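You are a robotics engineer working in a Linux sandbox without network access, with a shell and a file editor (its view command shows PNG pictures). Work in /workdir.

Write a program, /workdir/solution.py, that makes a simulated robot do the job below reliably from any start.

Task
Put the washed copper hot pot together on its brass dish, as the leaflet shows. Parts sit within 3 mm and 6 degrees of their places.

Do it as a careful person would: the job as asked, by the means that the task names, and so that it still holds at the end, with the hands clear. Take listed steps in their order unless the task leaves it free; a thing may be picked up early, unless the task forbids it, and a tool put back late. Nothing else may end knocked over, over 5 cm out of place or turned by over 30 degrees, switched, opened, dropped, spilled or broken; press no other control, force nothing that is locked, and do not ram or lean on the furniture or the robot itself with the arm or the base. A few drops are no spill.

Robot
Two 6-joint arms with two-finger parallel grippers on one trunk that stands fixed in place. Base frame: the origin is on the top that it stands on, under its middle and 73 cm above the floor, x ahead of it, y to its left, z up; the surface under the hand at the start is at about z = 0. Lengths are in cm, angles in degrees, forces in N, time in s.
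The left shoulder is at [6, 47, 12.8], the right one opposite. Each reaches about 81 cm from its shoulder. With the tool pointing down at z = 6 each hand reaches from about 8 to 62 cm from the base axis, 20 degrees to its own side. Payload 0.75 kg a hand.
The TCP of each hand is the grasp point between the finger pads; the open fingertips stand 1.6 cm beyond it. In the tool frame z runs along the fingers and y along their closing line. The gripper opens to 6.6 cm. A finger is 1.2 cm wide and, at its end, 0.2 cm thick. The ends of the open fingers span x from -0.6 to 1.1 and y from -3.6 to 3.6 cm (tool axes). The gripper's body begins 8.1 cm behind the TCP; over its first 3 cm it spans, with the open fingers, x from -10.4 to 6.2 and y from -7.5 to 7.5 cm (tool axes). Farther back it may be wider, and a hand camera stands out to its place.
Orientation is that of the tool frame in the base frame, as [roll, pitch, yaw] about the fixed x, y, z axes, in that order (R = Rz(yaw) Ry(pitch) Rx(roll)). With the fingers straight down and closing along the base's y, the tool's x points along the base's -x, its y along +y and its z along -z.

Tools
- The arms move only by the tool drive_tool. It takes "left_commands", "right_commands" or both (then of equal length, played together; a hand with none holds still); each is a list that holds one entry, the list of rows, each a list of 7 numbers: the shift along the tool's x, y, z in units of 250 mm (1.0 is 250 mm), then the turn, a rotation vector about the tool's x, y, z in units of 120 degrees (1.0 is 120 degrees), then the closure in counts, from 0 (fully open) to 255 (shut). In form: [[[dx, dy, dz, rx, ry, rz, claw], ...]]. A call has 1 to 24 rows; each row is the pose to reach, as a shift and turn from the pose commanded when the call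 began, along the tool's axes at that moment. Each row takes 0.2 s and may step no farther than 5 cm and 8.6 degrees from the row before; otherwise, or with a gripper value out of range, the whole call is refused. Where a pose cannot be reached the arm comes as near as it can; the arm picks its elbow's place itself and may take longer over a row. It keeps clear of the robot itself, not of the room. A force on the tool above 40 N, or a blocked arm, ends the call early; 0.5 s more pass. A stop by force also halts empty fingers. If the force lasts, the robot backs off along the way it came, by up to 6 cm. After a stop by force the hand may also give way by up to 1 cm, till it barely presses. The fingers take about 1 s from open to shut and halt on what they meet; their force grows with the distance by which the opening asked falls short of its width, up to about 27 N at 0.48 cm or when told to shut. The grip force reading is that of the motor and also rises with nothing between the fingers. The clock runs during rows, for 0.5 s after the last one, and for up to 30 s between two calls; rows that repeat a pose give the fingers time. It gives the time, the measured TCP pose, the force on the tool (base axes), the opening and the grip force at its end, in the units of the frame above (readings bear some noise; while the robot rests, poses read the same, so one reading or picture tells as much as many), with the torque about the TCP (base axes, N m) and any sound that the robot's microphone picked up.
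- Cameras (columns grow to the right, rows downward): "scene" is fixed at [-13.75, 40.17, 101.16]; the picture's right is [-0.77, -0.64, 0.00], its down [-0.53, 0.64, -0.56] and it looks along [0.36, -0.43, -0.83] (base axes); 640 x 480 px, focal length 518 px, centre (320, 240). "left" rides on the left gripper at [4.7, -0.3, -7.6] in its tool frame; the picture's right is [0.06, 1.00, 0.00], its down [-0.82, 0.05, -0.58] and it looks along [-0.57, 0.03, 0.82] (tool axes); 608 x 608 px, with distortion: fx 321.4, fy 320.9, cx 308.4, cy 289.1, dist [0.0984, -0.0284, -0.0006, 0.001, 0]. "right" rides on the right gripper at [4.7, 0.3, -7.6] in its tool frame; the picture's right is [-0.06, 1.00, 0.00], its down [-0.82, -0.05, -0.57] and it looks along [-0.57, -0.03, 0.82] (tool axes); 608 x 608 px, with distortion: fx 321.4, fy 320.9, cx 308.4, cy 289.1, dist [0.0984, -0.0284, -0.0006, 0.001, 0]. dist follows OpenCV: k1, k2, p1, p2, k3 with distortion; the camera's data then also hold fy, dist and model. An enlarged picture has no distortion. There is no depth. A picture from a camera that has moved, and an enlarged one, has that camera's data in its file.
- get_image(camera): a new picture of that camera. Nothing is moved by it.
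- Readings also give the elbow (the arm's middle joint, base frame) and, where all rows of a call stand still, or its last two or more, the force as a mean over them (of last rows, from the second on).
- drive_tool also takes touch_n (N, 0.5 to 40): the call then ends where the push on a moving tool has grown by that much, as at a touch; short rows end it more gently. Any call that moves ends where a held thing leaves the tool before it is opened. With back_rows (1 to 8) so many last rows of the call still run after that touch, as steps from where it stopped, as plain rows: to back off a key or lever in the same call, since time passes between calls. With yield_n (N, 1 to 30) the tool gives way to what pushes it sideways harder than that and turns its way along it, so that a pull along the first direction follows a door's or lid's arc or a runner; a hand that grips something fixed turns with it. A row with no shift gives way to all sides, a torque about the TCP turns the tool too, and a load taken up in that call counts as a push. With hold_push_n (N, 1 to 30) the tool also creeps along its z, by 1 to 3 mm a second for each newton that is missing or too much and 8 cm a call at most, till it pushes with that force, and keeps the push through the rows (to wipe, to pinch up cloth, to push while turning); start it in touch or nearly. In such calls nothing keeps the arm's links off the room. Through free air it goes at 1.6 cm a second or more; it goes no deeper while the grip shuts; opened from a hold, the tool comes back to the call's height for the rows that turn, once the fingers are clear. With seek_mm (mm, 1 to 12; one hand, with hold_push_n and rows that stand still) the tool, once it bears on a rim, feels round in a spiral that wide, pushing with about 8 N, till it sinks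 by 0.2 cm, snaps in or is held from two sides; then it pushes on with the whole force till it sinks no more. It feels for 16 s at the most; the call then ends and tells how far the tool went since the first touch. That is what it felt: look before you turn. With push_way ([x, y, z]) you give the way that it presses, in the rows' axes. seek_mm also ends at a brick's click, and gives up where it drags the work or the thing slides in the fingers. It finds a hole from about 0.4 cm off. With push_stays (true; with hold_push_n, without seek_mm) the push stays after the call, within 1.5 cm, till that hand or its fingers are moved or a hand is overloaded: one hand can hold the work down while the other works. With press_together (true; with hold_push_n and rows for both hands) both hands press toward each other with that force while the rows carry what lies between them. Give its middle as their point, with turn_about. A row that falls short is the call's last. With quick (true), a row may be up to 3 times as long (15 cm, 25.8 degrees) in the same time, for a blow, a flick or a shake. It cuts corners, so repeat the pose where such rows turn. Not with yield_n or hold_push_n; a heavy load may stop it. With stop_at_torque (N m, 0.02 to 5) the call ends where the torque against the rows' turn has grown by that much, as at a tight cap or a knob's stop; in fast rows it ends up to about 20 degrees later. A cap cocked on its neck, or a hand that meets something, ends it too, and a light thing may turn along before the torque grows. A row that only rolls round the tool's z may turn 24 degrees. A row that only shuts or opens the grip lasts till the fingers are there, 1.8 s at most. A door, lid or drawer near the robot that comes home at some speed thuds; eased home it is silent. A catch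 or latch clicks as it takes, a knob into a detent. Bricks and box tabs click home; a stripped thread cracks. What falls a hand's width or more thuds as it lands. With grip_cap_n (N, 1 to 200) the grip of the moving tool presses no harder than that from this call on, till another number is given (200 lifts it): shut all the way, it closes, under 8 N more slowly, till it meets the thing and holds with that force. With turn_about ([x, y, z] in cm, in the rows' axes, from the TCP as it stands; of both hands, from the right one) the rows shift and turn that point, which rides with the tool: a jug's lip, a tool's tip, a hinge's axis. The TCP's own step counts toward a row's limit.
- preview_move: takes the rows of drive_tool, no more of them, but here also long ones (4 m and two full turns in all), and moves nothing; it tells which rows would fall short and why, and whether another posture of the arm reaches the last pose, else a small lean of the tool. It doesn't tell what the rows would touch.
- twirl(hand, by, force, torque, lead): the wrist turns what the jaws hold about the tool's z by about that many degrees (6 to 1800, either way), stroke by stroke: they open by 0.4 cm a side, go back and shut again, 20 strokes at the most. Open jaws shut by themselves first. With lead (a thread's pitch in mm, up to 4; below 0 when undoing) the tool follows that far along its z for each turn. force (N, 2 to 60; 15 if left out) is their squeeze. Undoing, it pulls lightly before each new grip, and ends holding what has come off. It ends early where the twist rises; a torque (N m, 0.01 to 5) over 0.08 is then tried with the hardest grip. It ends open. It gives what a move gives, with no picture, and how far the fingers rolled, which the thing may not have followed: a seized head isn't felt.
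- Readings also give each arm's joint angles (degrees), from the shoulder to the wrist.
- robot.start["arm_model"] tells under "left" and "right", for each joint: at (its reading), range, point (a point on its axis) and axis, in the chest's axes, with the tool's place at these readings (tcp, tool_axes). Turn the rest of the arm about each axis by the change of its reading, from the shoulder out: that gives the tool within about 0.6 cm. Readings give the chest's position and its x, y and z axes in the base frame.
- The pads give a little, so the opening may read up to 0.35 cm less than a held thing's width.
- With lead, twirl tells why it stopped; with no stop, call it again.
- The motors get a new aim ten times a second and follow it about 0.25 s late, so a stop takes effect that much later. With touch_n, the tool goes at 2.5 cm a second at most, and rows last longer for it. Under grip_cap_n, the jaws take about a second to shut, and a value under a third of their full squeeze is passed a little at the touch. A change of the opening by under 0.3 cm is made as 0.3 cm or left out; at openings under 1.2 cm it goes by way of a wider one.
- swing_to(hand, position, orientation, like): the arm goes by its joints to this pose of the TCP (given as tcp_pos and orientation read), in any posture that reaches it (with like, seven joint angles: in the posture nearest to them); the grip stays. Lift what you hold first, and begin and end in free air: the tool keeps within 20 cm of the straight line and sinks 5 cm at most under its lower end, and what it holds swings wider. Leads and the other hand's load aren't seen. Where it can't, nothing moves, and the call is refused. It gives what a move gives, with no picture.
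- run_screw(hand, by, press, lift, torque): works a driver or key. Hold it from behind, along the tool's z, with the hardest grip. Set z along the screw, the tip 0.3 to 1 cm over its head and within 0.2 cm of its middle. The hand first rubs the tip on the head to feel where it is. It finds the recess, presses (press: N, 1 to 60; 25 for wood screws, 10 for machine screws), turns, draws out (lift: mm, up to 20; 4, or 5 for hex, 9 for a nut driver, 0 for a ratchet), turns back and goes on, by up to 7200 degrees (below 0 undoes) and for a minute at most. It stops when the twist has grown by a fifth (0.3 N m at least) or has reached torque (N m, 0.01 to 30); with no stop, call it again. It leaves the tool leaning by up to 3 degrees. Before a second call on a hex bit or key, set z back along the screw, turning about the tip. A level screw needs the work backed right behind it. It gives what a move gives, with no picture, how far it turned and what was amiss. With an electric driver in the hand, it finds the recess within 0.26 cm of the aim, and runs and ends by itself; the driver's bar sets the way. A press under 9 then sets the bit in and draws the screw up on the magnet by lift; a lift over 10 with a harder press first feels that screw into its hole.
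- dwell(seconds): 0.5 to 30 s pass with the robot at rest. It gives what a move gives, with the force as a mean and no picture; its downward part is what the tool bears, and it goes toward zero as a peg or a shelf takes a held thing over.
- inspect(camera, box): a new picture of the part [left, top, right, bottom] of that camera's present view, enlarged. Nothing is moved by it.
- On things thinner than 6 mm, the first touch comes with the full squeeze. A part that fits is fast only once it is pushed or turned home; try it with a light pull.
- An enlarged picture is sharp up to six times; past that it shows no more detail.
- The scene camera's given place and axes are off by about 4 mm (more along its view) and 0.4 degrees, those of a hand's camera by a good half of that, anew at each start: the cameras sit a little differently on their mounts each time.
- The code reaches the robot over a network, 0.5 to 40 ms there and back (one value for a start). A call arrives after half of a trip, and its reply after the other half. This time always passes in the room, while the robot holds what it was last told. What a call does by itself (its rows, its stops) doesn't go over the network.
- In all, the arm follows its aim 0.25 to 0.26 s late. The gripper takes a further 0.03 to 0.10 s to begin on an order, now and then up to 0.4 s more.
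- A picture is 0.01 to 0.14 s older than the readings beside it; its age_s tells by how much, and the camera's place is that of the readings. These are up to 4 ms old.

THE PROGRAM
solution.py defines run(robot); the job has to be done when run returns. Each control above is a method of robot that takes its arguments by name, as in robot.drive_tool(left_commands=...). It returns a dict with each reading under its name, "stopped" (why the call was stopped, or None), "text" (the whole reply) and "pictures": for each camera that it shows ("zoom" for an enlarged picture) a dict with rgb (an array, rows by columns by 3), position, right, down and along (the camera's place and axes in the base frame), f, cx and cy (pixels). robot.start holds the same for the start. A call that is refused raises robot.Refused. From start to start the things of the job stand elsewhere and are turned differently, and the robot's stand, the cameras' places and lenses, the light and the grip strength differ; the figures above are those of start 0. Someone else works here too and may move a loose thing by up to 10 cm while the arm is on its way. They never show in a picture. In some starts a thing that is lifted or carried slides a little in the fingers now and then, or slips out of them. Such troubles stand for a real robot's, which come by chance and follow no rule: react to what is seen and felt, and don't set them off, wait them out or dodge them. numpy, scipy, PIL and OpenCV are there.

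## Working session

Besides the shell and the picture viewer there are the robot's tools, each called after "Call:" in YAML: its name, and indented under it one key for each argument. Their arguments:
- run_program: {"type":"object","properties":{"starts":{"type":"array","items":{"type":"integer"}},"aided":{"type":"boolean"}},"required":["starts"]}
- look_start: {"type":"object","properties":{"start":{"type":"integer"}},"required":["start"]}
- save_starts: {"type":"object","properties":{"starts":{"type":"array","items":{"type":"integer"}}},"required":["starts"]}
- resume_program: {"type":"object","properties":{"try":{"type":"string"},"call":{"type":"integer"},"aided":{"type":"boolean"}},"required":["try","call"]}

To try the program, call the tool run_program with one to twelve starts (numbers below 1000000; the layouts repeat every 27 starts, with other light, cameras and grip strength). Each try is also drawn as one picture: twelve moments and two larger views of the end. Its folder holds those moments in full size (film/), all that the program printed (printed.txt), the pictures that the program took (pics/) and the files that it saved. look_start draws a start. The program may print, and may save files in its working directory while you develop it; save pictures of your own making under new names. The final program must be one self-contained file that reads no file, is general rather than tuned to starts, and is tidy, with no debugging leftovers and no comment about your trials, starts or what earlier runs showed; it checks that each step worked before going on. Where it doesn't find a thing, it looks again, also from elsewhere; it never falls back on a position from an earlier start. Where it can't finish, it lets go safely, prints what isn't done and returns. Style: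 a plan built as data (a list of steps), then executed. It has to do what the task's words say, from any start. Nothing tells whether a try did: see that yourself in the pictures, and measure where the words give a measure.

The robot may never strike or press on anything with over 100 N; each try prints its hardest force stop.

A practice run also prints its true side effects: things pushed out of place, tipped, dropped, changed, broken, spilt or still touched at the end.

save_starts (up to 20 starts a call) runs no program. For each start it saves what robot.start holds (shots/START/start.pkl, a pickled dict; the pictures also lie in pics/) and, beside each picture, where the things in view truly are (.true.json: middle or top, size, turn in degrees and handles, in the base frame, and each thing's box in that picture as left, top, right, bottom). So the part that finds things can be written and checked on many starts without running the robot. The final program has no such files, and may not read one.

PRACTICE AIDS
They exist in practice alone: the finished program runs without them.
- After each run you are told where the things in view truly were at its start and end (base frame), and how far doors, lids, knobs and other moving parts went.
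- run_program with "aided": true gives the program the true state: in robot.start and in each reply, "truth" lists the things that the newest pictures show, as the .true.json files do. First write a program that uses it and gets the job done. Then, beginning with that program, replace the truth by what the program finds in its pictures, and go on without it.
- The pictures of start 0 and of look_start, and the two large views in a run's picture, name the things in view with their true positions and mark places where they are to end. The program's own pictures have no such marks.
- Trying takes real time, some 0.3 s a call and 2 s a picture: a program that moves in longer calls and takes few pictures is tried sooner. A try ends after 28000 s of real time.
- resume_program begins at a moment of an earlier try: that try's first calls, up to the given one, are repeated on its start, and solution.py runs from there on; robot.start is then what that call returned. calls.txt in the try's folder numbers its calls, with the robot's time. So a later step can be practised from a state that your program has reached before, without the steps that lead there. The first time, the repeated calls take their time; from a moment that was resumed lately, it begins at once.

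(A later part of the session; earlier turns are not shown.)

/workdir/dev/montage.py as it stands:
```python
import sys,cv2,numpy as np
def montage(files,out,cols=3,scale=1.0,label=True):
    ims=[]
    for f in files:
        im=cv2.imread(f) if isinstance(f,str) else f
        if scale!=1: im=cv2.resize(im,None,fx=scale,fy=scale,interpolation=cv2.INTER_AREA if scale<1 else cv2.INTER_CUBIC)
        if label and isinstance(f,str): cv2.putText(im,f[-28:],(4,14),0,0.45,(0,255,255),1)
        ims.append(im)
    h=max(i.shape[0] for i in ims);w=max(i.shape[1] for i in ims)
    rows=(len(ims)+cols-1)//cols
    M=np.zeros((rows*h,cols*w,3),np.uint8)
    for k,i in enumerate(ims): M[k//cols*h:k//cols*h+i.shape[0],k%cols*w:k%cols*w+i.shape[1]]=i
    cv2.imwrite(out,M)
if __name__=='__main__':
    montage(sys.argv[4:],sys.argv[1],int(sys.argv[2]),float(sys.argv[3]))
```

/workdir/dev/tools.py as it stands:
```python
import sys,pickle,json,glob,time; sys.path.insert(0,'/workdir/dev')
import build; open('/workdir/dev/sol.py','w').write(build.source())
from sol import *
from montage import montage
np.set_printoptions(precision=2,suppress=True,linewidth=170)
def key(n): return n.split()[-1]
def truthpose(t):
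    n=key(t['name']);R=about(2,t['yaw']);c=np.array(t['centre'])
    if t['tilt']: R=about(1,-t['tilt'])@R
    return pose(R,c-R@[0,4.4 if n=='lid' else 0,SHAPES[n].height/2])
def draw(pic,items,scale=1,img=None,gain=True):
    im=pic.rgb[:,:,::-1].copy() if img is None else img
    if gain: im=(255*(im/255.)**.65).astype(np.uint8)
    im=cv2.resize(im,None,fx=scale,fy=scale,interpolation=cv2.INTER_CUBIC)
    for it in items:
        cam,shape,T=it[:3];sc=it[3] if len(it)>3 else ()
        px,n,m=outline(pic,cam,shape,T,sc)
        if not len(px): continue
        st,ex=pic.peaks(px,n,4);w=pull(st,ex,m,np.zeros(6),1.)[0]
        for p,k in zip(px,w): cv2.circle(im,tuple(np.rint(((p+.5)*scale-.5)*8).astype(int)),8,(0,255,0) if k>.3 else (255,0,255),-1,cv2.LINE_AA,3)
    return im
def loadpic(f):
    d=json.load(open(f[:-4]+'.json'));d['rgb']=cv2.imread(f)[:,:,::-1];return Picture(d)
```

```bash
cd /workdir; cat dev/arm.py; cat solution.py
```

```text
import numpy as np, cv2
from scipy.spatial.transform import Rotation as Rot
def rv(v): return cv2.Rodrigues(np.asarray(v,float))[0]
def vr(R): return Rot.from_matrix(R).as_rotvec()
def about(k,deg): return rv(np.eye(3)[k]*np.radians(deg))
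def pose(R=np.eye(3),p=(0,0,0)):
    T=np.eye(4);T[:3,:3]=R;T[:3,3]=p;return T
inv=np.linalg.inv; norm=np.linalg.norm
def tcp(r,h): return pose(Rot.from_euler('xyz',r[h+'_orientation'],degrees=True).as_matrix(),r[h+'_tcp_pos'])
C=np.array([[0,0,1.],[0,1,0],[-1,0,0]])
PLAY=np.array([.2,.85,.4,.14,.28,.15])
class Arm:
    def __init__(s,robot,h):
        s.robot=robot;s.h=h;st=robot.start;m=st['arm_model'][h];pt=np.array(m['point'])
        s.S=pt[1]+st['chest position'];s.L=[norm(pt[3]-pt[1]),norm(pt[5]-pt[3]),norm(pt[5]-m['tcp'])]
        s.cmd=tcp(st,h);s.r=st;s.claw=0;s.dir=np.zeros(6)
    def fk(s,q):
        A=about(2,q[0]);U=A@about(1,q[1]+11.31);F=A@about(1,q[1]+q[2]-90);R=F@about(0,q[3])@about(1,q[4])@about(0,q[5])
        return pose(R@C,s.S+U[:,2]*s.L[0]+F[:,0]*s.L[1]+R[:,0]*s.L[2])
    def ik(s,T):
        w=T[:3,3]-T[:3,2]*s.L[2]-s.S;a,b=s.L[:2];d=norm(w)
        if d>a+b-.01: return None
        q0=np.degrees(np.arctan2(w[1],w[0]));tilt=np.degrees(np.arccos(w[2]/d))
        u=tilt-np.degrees(np.arccos((a*a+d*d-b*b)/(2*a*d)));f=tilt+np.degrees(np.arccos((b*b+d*d-a*a)/(2*b*d)))
        M=(about(2,q0)@about(1,f-90)).T@T[:3,:3]@C.T
        g=1 if M[2,0]<=0 else -1
        return np.array([q0,u-11.31,f-u+11.31,*np.degrees([np.arctan2(g*M[1,0],-g*M[2,0]),g*np.arccos(np.clip(M[0,0],-1,1)),np.arctan2(g*M[0,1],g*M[0,2])])])
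    @property
    def T(s): return tcp(s.r,s.h)
    def drive(s,Ts,**kw):
        for i in range(0,len(Ts),24):
            rows=[]
            for T in Ts[i:i+24]:
                D=inv(s.cmd)@T;rows.append([*map(float,D[:3,3]/25),*map(float,np.degrees(vr(D[:3,:3]))/120),int(s.claw)])
            s.r=s.robot.drive_tool(**{s.h+'_commands':[rows]},**kw);s.cmd=T
            if norm(s.T[:3,3]-T[:3,3])>2.5 or not s.r['text'].startswith('clock'):
                print('NOTE',norm(s.T[:3,3]-T[:3,3]),[l for l in s.r['text'].split('\n') if not l.startswith(('left_','right_','chest','clock'))],s.r['stopped']);s.cmd=s.T
            if s.r['stopped']: print('STOP',s.r['text']);return s.r
        return s.r
    def joints(s,q,v=1,**kw):
        q0=s.ik(s.cmd);Ts=[s.fk(q0+(q-q0)*k/20) for k in range(21)]
        n=int(np.ceil(max(1e-3,*[max(norm(a[:3,3]-b[:3,3])/3.5,np.degrees(norm(vr(a[:3,:3].T@b[:3,:3])))/7) for a,b in zip(Ts,Ts[1:])])*20/v))
        s.dir=np.where(abs(q-q0)>PLAY,np.sign(q-q0),s.dir)
        return s.drive([s.fk(q0+(q-q0)*k/n) for k in range(1,n+1)],**kw)
    def line(s,T,step=2,**kw):
        A=s.cmd;w=vr(T[:3,:3]@A[:3,:3].T);n=int(max(1,np.ceil(norm(T[:3,3]-A[:3,3])/step),np.ceil(np.degrees(norm(w))/6)))
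        dq=s.ik(T)-s.ik(A);s.dir=np.where(abs(dq)>PLAY,np.sign(dq),s.dir)
        return s.drive([pose(rv(w*k/n)@A[:3,:3],A[:3,3]+(T[:3,3]-A[:3,3])*k/n) for k in range(1,n+1)],**kw)
    def settle(s,T,tol=.06,n=10,log=False):
        q=s.ik(T)
        for i in range(n):
            e=s.T[:3,3]-T[:3,3]
            if log: print('   settle',i,e.round(2),(q-s.ik(s.T)).round(2))
            if norm(e[:2])<tol and abs(e[2])<2.5*tol: break
            dq=q-s.ik(s.T);mv=abs(dq)>[.05,.12,.12,.12,.15,.4]
            rev=mv&(np.sign(dq)!=s.dir);s.dir=np.where(mv,np.sign(dq),s.dir)
            s.drive([s.fk(s.ik(s.cmd)+dq*mv+rev*s.dir*PLAY*1.1)])
        return i
    def grip(s,claw,**kw):
        s.claw=claw;return s.drive([s.cmd],**kw)
    def down(s,p,lean=0,spin=0):
        a=np.degrees(np.arctan2(p[1]-s.S[1],p[0]-s.S[0]))
        return pose(about(2,a+spin)@about(1,90-lean)@C,p)
def proj(p,X):
    R=np.array([p['right'],p['down'],p['along']]);c=(np.asarray(X,float)-p['position'])@R.T
    return c[...,:2]/c[...,2:]*p['f']+[p['cx'],p['cy']],c[...,2]
def camof(p): return pose(np.array([p['right'],p['down'],p['along']]).T,p['position'])
def unit(v): return np.asarray(v,float)/norm(v)
def aim(arm,eye,target,vpx=0):
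    mount=inv(tcp(arm.robot.start,arm.h))@camof(arm.robot.start['pictures'][arm.h])
    z=unit(np.subtract(target,eye));x=unit(np.cross([0,0,1],z));y=np.cross(z,x)
    T=pose(np.array([x,y,z]).T@about(0,vpx),eye)@inv(mount);T[:3,:3]=Rot.from_matrix(T[:3,:3]).as_matrix()
    return T
def zoom(arm,X,rad,cam=None):
    mount=inv(tcp(arm.robot.start,arm.h))@camof(arm.robot.start['pictures'][arm.h])
    c=inv(arm.T@mount)@[*X,1];uv=c[:2]/c[2]*321.4+[308,289];hw=rad/c[2]*321.4
    return arm.robot.inspect(camera=arm.h,box=[float(np.clip(b,0,608)) for b in(uv[0]-hw,uv[1]-hw,uv[0]+hw,uv[1]+hw)])['pictures']['zoom']
import sys,time,pickle; sys.path.insert(0,'/workdir/dev')
from arm import *
def run(robot):
    L,R=Arm(robot,'left'),Arm(robot,'right');out=[];rng=np.random.default_rng(int(robot.start['right_tcp_pos'][0]*100))
    tr={(t['name'],round(t['centre'][0])):t for t in robot.start['truth']}
    def home(a): a.joints(a.ik(a.down([30,np.sign(a.S[1])*45,28])))
    def keep(n,a,p): out.append(dict(name=n,hand=a.h,T=a.T,pic=p,opening=a.r[a.h+'_opening']))
    def shot(a,n):
        r=robot.get_image(camera=a.h);keep(n,a,r['pictures'][a.h])
        for t in r['truth']: tr[(t['name'],round(t['centre'][0]))]=t
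    home(L);home(R)
    for t in robot.get_image(camera='scene')['truth']: tr[(t['name'],round(t['centre'][0]))]=t
    for a in(L,R):
        sg=np.sign(a.S[1])
        for az,r,z,ln in((-10,30,33,0),(25,33,33,0),(55,36,33,0),(65,20,30,-15),(20,18,30,-15)):
            a.joints(a.ik(a.down([6+r*np.cos(np.radians(az)),sg*(47-r*np.sin(np.radians(az))),z],ln)));shot(a,'survey')
        for t in list(tr.values()):
            n=t['name'].split()[-1];X=np.array(t['centre']);d=norm((X-a.S)[:2])
            if n in('board','leaflet'): continue
            u=unit([*(a.S-X)[:2],0]);big=max(t['size'])
            if d<58:
                for k in range(2):
                    T=a.down([*X[:2],max(14,t['foot_top_z'][1]+8)],rng.uniform(0,12)+max(0,d-48)*1.5,rng.uniform(-90,90)*k*(d<50));q=a.ik(T)
                    if q is None or q[2]>150 or q[4]>120: continue
                    a.joints(a.ik(a.down([*X[:2],24],max(0,d-45)*2.2)));a.joints(q);shot(a,'over '+n);a.joints(a.ik(a.down([*X[:2],24],max(0,d-45)*2.2)))
            if 45<d<80:
                el=np.radians(rng.uniform(35,55));T=aim(a,X+(20+big*.5)*(u*np.cos(el)+[0,0,np.sin(el)]),X,-22);q=a.ik(T)
                if q is None or q[2]>150 or q[4]<15 or T[2,3]<14: continue
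                a.joints(q);keep('side '+n,a,zoom(a,X,big*.65+2))
        home(a)
    pickle.dump((out,list(tr.values())),open('pics.pkl','wb'))
```

View /workdir/start0/pics/000_scene.png

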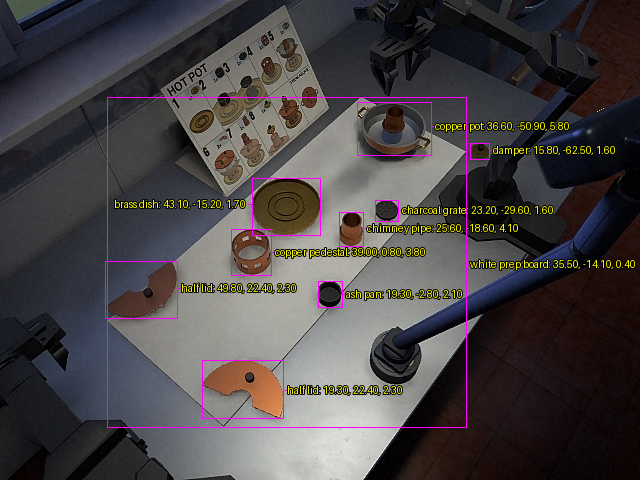

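```bash
cd /workdir; cat dev/t2.py dev/calib.py; ls runs shots; ls runs/007_start0 runs/009_start0 runs/010_start1
```

```text
from tools import *
import sol
def dataset():
    D=[]
    for s in (0,2,6,10,12,20):
        for x in pickle.load(open(f'runs/005_start{s}/zooms.pkl','rb'))[1:]:
            pic=Picture(x['pic']);D.append([key(x['name']),pic,truthpose(x['truth']),spread(.7,2),f'sc{s}'])
    for s in (1,3,5,10):
        out,tr=pickle.load(open(f'runs/010_start{s}/pics.pkl','rb'))
        for o in out:
            if o['name']=='survey': continue
            n=key(o['name']);pic=Picture(o['pic'])
            ts=[t for t in tr if key(t['name'])==n]
            t=min(ts,key=lambda t:angle(np.array(t['centre'])-o['T'][:3,3],o['T'][:3,2]))
            T=truthpose(t);Lv=lever(T[:3,3]-o['T'][:3,3])
            D.append([n,pic,T,Lv@spread(.6,2.5)@Lv.T+spread(.1,1),f"{o['name'][:4]}{s}{o['hand'][0]}",o])
    return D
if __name__=='__main__':
    D=dataset();res=[]
    for d in D:
        n,pic,T,cov,tag=d[:5]
        f=fit(pic,pic.pose,SHAPES[n],T,cov);f2=fit(pic,pic.pose,SHAPES[n],T,cov,start=f.T)
        res.append((n,tag,f2.T,f2.support,f2.count))
    pickle.dump(res,open('dev/res.pkl','wb'))
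    for n in SHAPES: print(n,' '.join(f'{r[1]}:{r[3]:.2f}' for r in res if r[0]==n))
    ims=[draw(d[1],[(d[1].pose,SHAPES[d[0]],r[2])]) for d,r in zip(D,res) if d[4].startswith('side') and d[4][4] in '35']
    montage(ims[:12],'dev/m1.png',4,.8)
from tools import *
import sol
from t2 import dataset
import os
def held():
    D=[]
    for run,names,P,ln in(('007',['pan']*3+['grate']*3,[30,-8,25],15),('008',['pedestal']*3,[30,-12,29],18),('009',['pot']*3+['pipe']*3+['damper']*3+['lid']*3,[30,-12,29],0)):
        for f,n in zip(sorted(glob.glob(f'runs/{run}_start0/pics/*zoom.png')),names):
            pic=loadpic(f);p=np.array(P,float)
            if n=='lid':p[1]*=-1
            dz=dict(pan=2.3,grate=2.,pedestal=5.5,pot=9,pipe=5.8,damper=3,lid=2.9)[n]
            az=heading(p-[6,47*np.sign(p[1]),0]);R=about(2,az)@about(1,-15 if run=='007' else 0);c=p-R[:,2]*dz
            if n=='pedestal': c+=3.9*R[:,1]
            if n=='pot': R=about(2,1+az-heading([30.6,-3.9]))
            if n=='lid': R=about(2,-163+az-heading([14.6-1,-24.6-.9]));c-=R[:,1]*5.2
            D.append([n,pic,pose(R,c),spread(1.,4,6),'held'])
    return D
def load():
    if os.path.exists('dev/cal.pkl'): P=pickle.load(open('dev/cal.pkl','rb'))
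    else: P=None
    D=dataset()+held()
    for i,d in enumerate(D):
        d[:]=d[:5]+[P[i] if P else None]
    return D
def refit(D,names,fresh=False):
    for d in D:
        n,pic,T,cov,tag,prev=d[:6]
        if n not in names: continue
        c=[]
        if fresh or prev is None:
            f=fit(pic,pic.pose,SHAPES[n],T,cov);c.append(fit(pic,pic.pose,SHAPES[n],f.T,cov*.1))
        if prev is not None: c.append(fit(pic,pic.pose,SHAPES[n],prev[0],cov*.1))
        f=max(c,key=lambda f:f.support);d[5]=(f.T,f.support)
def good(D,n):
    S=[d for d in D if d[0]==n];m=np.median([d[5][1] for d in S])
    return [d for d in S if d[5][1]>(.55 if d[4]=='held' else .8)*m]
def accum(D,n,body=0,res=.02):
    sh=SHAPES[n];L=sh.lathes[body];rs=np.arange(max(0.3,L.profile[:,0].min()-.5),L.profile[:,0].max()+.4,res);zs=np.arange(L.profile[:,1].min()-.4,L.profile[:,1].max()+.4,res)
    A=np.zeros((len(zs),len(rs)));W=A.copy();Rr,Z=np.meshgrid(rs,zs)
    for d in good(D,n):
        pic=d[1];V=inv(pic.pose)@d[5][0];eye=inv(V)[:3,3];pxcm=pic.focal[0]/V[2,3]
        if pxcm<13: continue
        for phi in np.linspace(0,2*np.pi,24,endpoint=False)+np.random.rand():
            if L.cut>0 and np.sin(phi)<.15: continue
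            X=np.stack([Rr*np.cos(phi),Rr*np.sin(phi),Z],-1)+L.at
            sub=X[::8,::8];h=np.max([b.hit(sub.reshape(-1,3),eye) for b in sh.lathes],axis=0).reshape(sub.shape[:2])
            vis=cv2.resize((h<.45).astype(np.float32),X.shape[1::-1])
            px=pic.project(apply(V,X));w=unit(pic.project(apply(V,X+.01*np.array([-np.sin(phi),np.cos(phi),0])))-px);nn=w[...,::-1]*[1,-1]
            g=lambda p:norm(pic.sample(pic.dx,p)*nn[...,:1]+pic.sample(pic.dy,p)*nn[...,1:],axis=2)
            g0=g(px);ridge=np.maximum(g0-np.maximum(g(px+1.5*nn),g(px-1.5*nn)),0)
            k=(3 if d[4]=='held' else 1)*vis
            A+=k*ridge/(.3*g0+.6);W+=k
    I=A/(W+.25*W.max());I=(I/I.max())
    sc=min(900/len(rs),800/len(zs),3);im=cv2.applyColorMap(cv2.resize((I*255).astype(np.uint8),None,fx=sc,fy=sc),cv2.COLORMAP_INFERNO)
    P=lambda r,z:(int(((r-rs[0])/res+.5)*sc),int(((z-zs[0])/res+.5)*sc))
    for a,b in zip(*L.faces()): cv2.line(im,P(*a),P(*b),(0,200,0),1)
    im=im[::-1].copy()
    for r in np.arange(np.ceil(rs[0]*2)/2,rs[-1],.5): cv2.putText(im,f'{r:g}',(P(r,0)[0]-8,im.shape[0]-8),0,.35,(255,255,255),1);cv2.line(im,(P(r,0)[0],im.shape[0]-5),(P(r,0)[0],im.shape[0]),(255,255,255))
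    for z in np.arange(0,zs[-1],.5): y=im.shape[0]-1-P(0,z)[1];cv2.putText(im,f'{z:g}',(6,y+4),0,.35,(255,255,255),1);cv2.line(im,(0,y),(5,y),(255,255,255))
    return im
def tune(D,n,body=0,fixed=(),span=.25):
    """per-vertex search of (r,z)"""
    sh=SHAPES[n];L=sh.lathes[body];out=[]
    for i in L.creases:
        r,z=L.profile[i];g=np.arange(-span,span+1e-6,.01);dr,dz=[x.ravel() for x in np.meshgrid(g,g)];S=np.zeros(len(dr));N=0
        for d in good(D,n):
            pic=d[1];V=inv(pic.pose)@d[5][0];eye=inv(V)[:3,3];pxcm=pic.focal[0]/V[2,3]
            if pxcm<13: continue
            phi=np.linspace(0,2*np.pi,40,endpoint=False);rad=np.c_[np.cos(phi),np.sin(phi),0*phi];X=rad*r+[0,0,z]
            k=(X[:,1]>L.cut);X=X+L.at;k&=~sh.hides(X,eye);px=pic.project(apply(V,X));k&=pic.inside(px)
            if not k.any(): continue
            X,rad,px=X[k],rad[k],px[k];pr=lambda v:(pic.project(apply(V,X+.01*v))-px)/.01
            nn=unit(pr(np.cross(UP,rad)))[:,::-1]*[1,-1];jr=(pr(rad)*nn).sum(1);jz=(pr(UP)*nn).sum(1)
            st,ex=pic.peaks(px,nn,25);t=np.arange(-25,25.01,.1);F=(st[:,:,None]*np.exp(-.5*((ex[:,:,None]-t)/.8)**2)).max(1)
            at=np.rint((np.outer(dr,jr)+np.outer(dz,jz)+25)*10).clip(0,500).astype(int)
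            w=2 if d[4]=='held' else 1
            S+=w*F[np.arange(len(X)),at].sum(1);N+=w*len(X)
        if N<30: out.append((i,r,z,0,N));continue
        S=S/N*np.exp(-.5*(dr**2+dz**2)/(span*1.1)**2);b=S.argmax();out.append((i,r+dr[b],z+dz[b],S[b],N))
    return out
if __name__=='__main__':
    names=sys.argv[2].split(',');D=load();refit(D,list(SHAPES) if D[0][5] is None else names,True)
    if sys.argv[1]=='tune':
        for n in names:
            for it in range(4):
                o=tune(D,n,span=.2 if it<2 else .08)
                for i,r,z,s,N in o: SHAPES[n].lathes[0].profile[i]=r,z
                refit(D,[n])
            print(n,np.mean([d[5][1] for d in good(D,n)]).round(3),' '.join(f'{i}:({r:.2f},{z:.2f}){s:.2f}/{N}' for i,r,z,s,N in o))
    pickle.dump([d[5] for d in D],open('dev/cal.pkl','wb'))
    ims=[accum(D,n) for n in names]
    H=max(i.shape[0] for i in ims);cv2.imwrite('dev/m1.png',np.hstack([np.pad(i,((0,H-i.shape[0]),(0,6),(0,0))) for i in ims]))
    for n in names: print(n,' '.join(f'{d[5][1]:.2f}' for d in D if d[0]==n and d[4]=='held'))
    if len(sys.argv)>3:
        ims=[]
        for n in sys.argv[3].split(','):
            G=good(D,n);G.sort(key=lambda d:-d[1].focal[0]/(inv(d[1].pose)@d[5][0])[2,3])
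            G=[d for d in G if d[4]=='held'][::2]+[d for d in G if d[4]!='held'][:2]
            for d in G:
                px=outline(d[1],d[1].pose,SHAPES[n],d[5][0])[0];lo=(px.min(0)-25).clip(0).astype(int);hi=(px.max(0)+25).astype(int);sc=490/(hi-lo).max()
                ims.append(draw(d[1],[(d[1].pose,SHAPES[n],d[5][0])],sc)[int(lo[1]*sc):int(hi[1]*sc),int(lo[0]*sc):int(hi[0]*sc)])
        montage(ims,'dev/m2.png',4)
runs:
003_start0
004_start0
005_start0
005_start10
005_start12
005_start2
005_start20
005_start6
006_start0
007_start0
008_start0
009_start0
010_start1
010_start10
010_start3
010_start5

shots:
0
1
10
11
12
13
14
15
16
17
18
19
2
20
21
22
23
24
25
26
3
4
5
6
7
8
9
runs/007_start0:
01_pan_over.png
02_pan_at.png
03_pan_held.png
04_pan_side-12.png
05_pan_side5.png
06_pan_side35.png
07_grate_over.png
08_grate_at.png
09_grate_held.png
10_grate_side-12.png
11_grate_side5.png
12_grate_side35.png
13_pedestal_over.png
14_pedestal_at.png
15_pedestal_held.png
16_pedestal_side-12.png
17_pedestal_side5.png
18_pedestal_side35.png
19_pot_over.png
20_pot_at.png
21_pot_held.png
22_pot_side-12.png
23_pot_side5.png
24_pot_side35.png
25_pipe_over.png
26_pipe_at.png
27_pipe_held.png
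28_pipe_side-12.png
29_pipe_side5.png
30_pipe_side35.png
31_damper_over.png
32_damper_at.png
33_damper_held.png
calls.txt
film
film.png
log.txt
pics
printed.txt
solution.py

runs/009_start0:
01_pot_over.png
02_pot_at.png
03_pot_held.png
04_pot_side-22.png
05_pot_side-8.png
06_pot_side35.png
07_pipe_over.png
08_pipe_at.png
09_pipe_held.png
10_pipe_side-22.png
11_pipe_side-8.png
12_pipe_side35.png
13_damper_over.png
14_damper_at.png
15_damper_held.png
16_damper_side-22.png
17_damper_side-8.png
18_damper_side35.png
19_lid_over.png
20_lid_at.png
21_lid_held.png
22_lid_side-22.png
23_lid_side-8.png
24_lid_side35.png
calls.txt
film
film.png
log.txt
pics
pics.pkl
printed.txt
solution.py

runs/010_start1:
calls.txt
film
film.png
pics
pics.pkl
printed.txt
solution.py
```

```bash
cd /workdir; export OMP_NUM_THREADS=1; python3 dev/montage.py dev/m1.png 5 0.55 runs/007_start0/0[1-3]*.png runs/007_start0/09*.png runs/008_start0/*pedestal_{over,held}.png runs/009_start0/*_held.png; python3 dev/montage.py dev/m2.png 4 0.6 runs/009_start0/*side-8.png runs/009_start0/*side35.png
```

```text
(no output)
```

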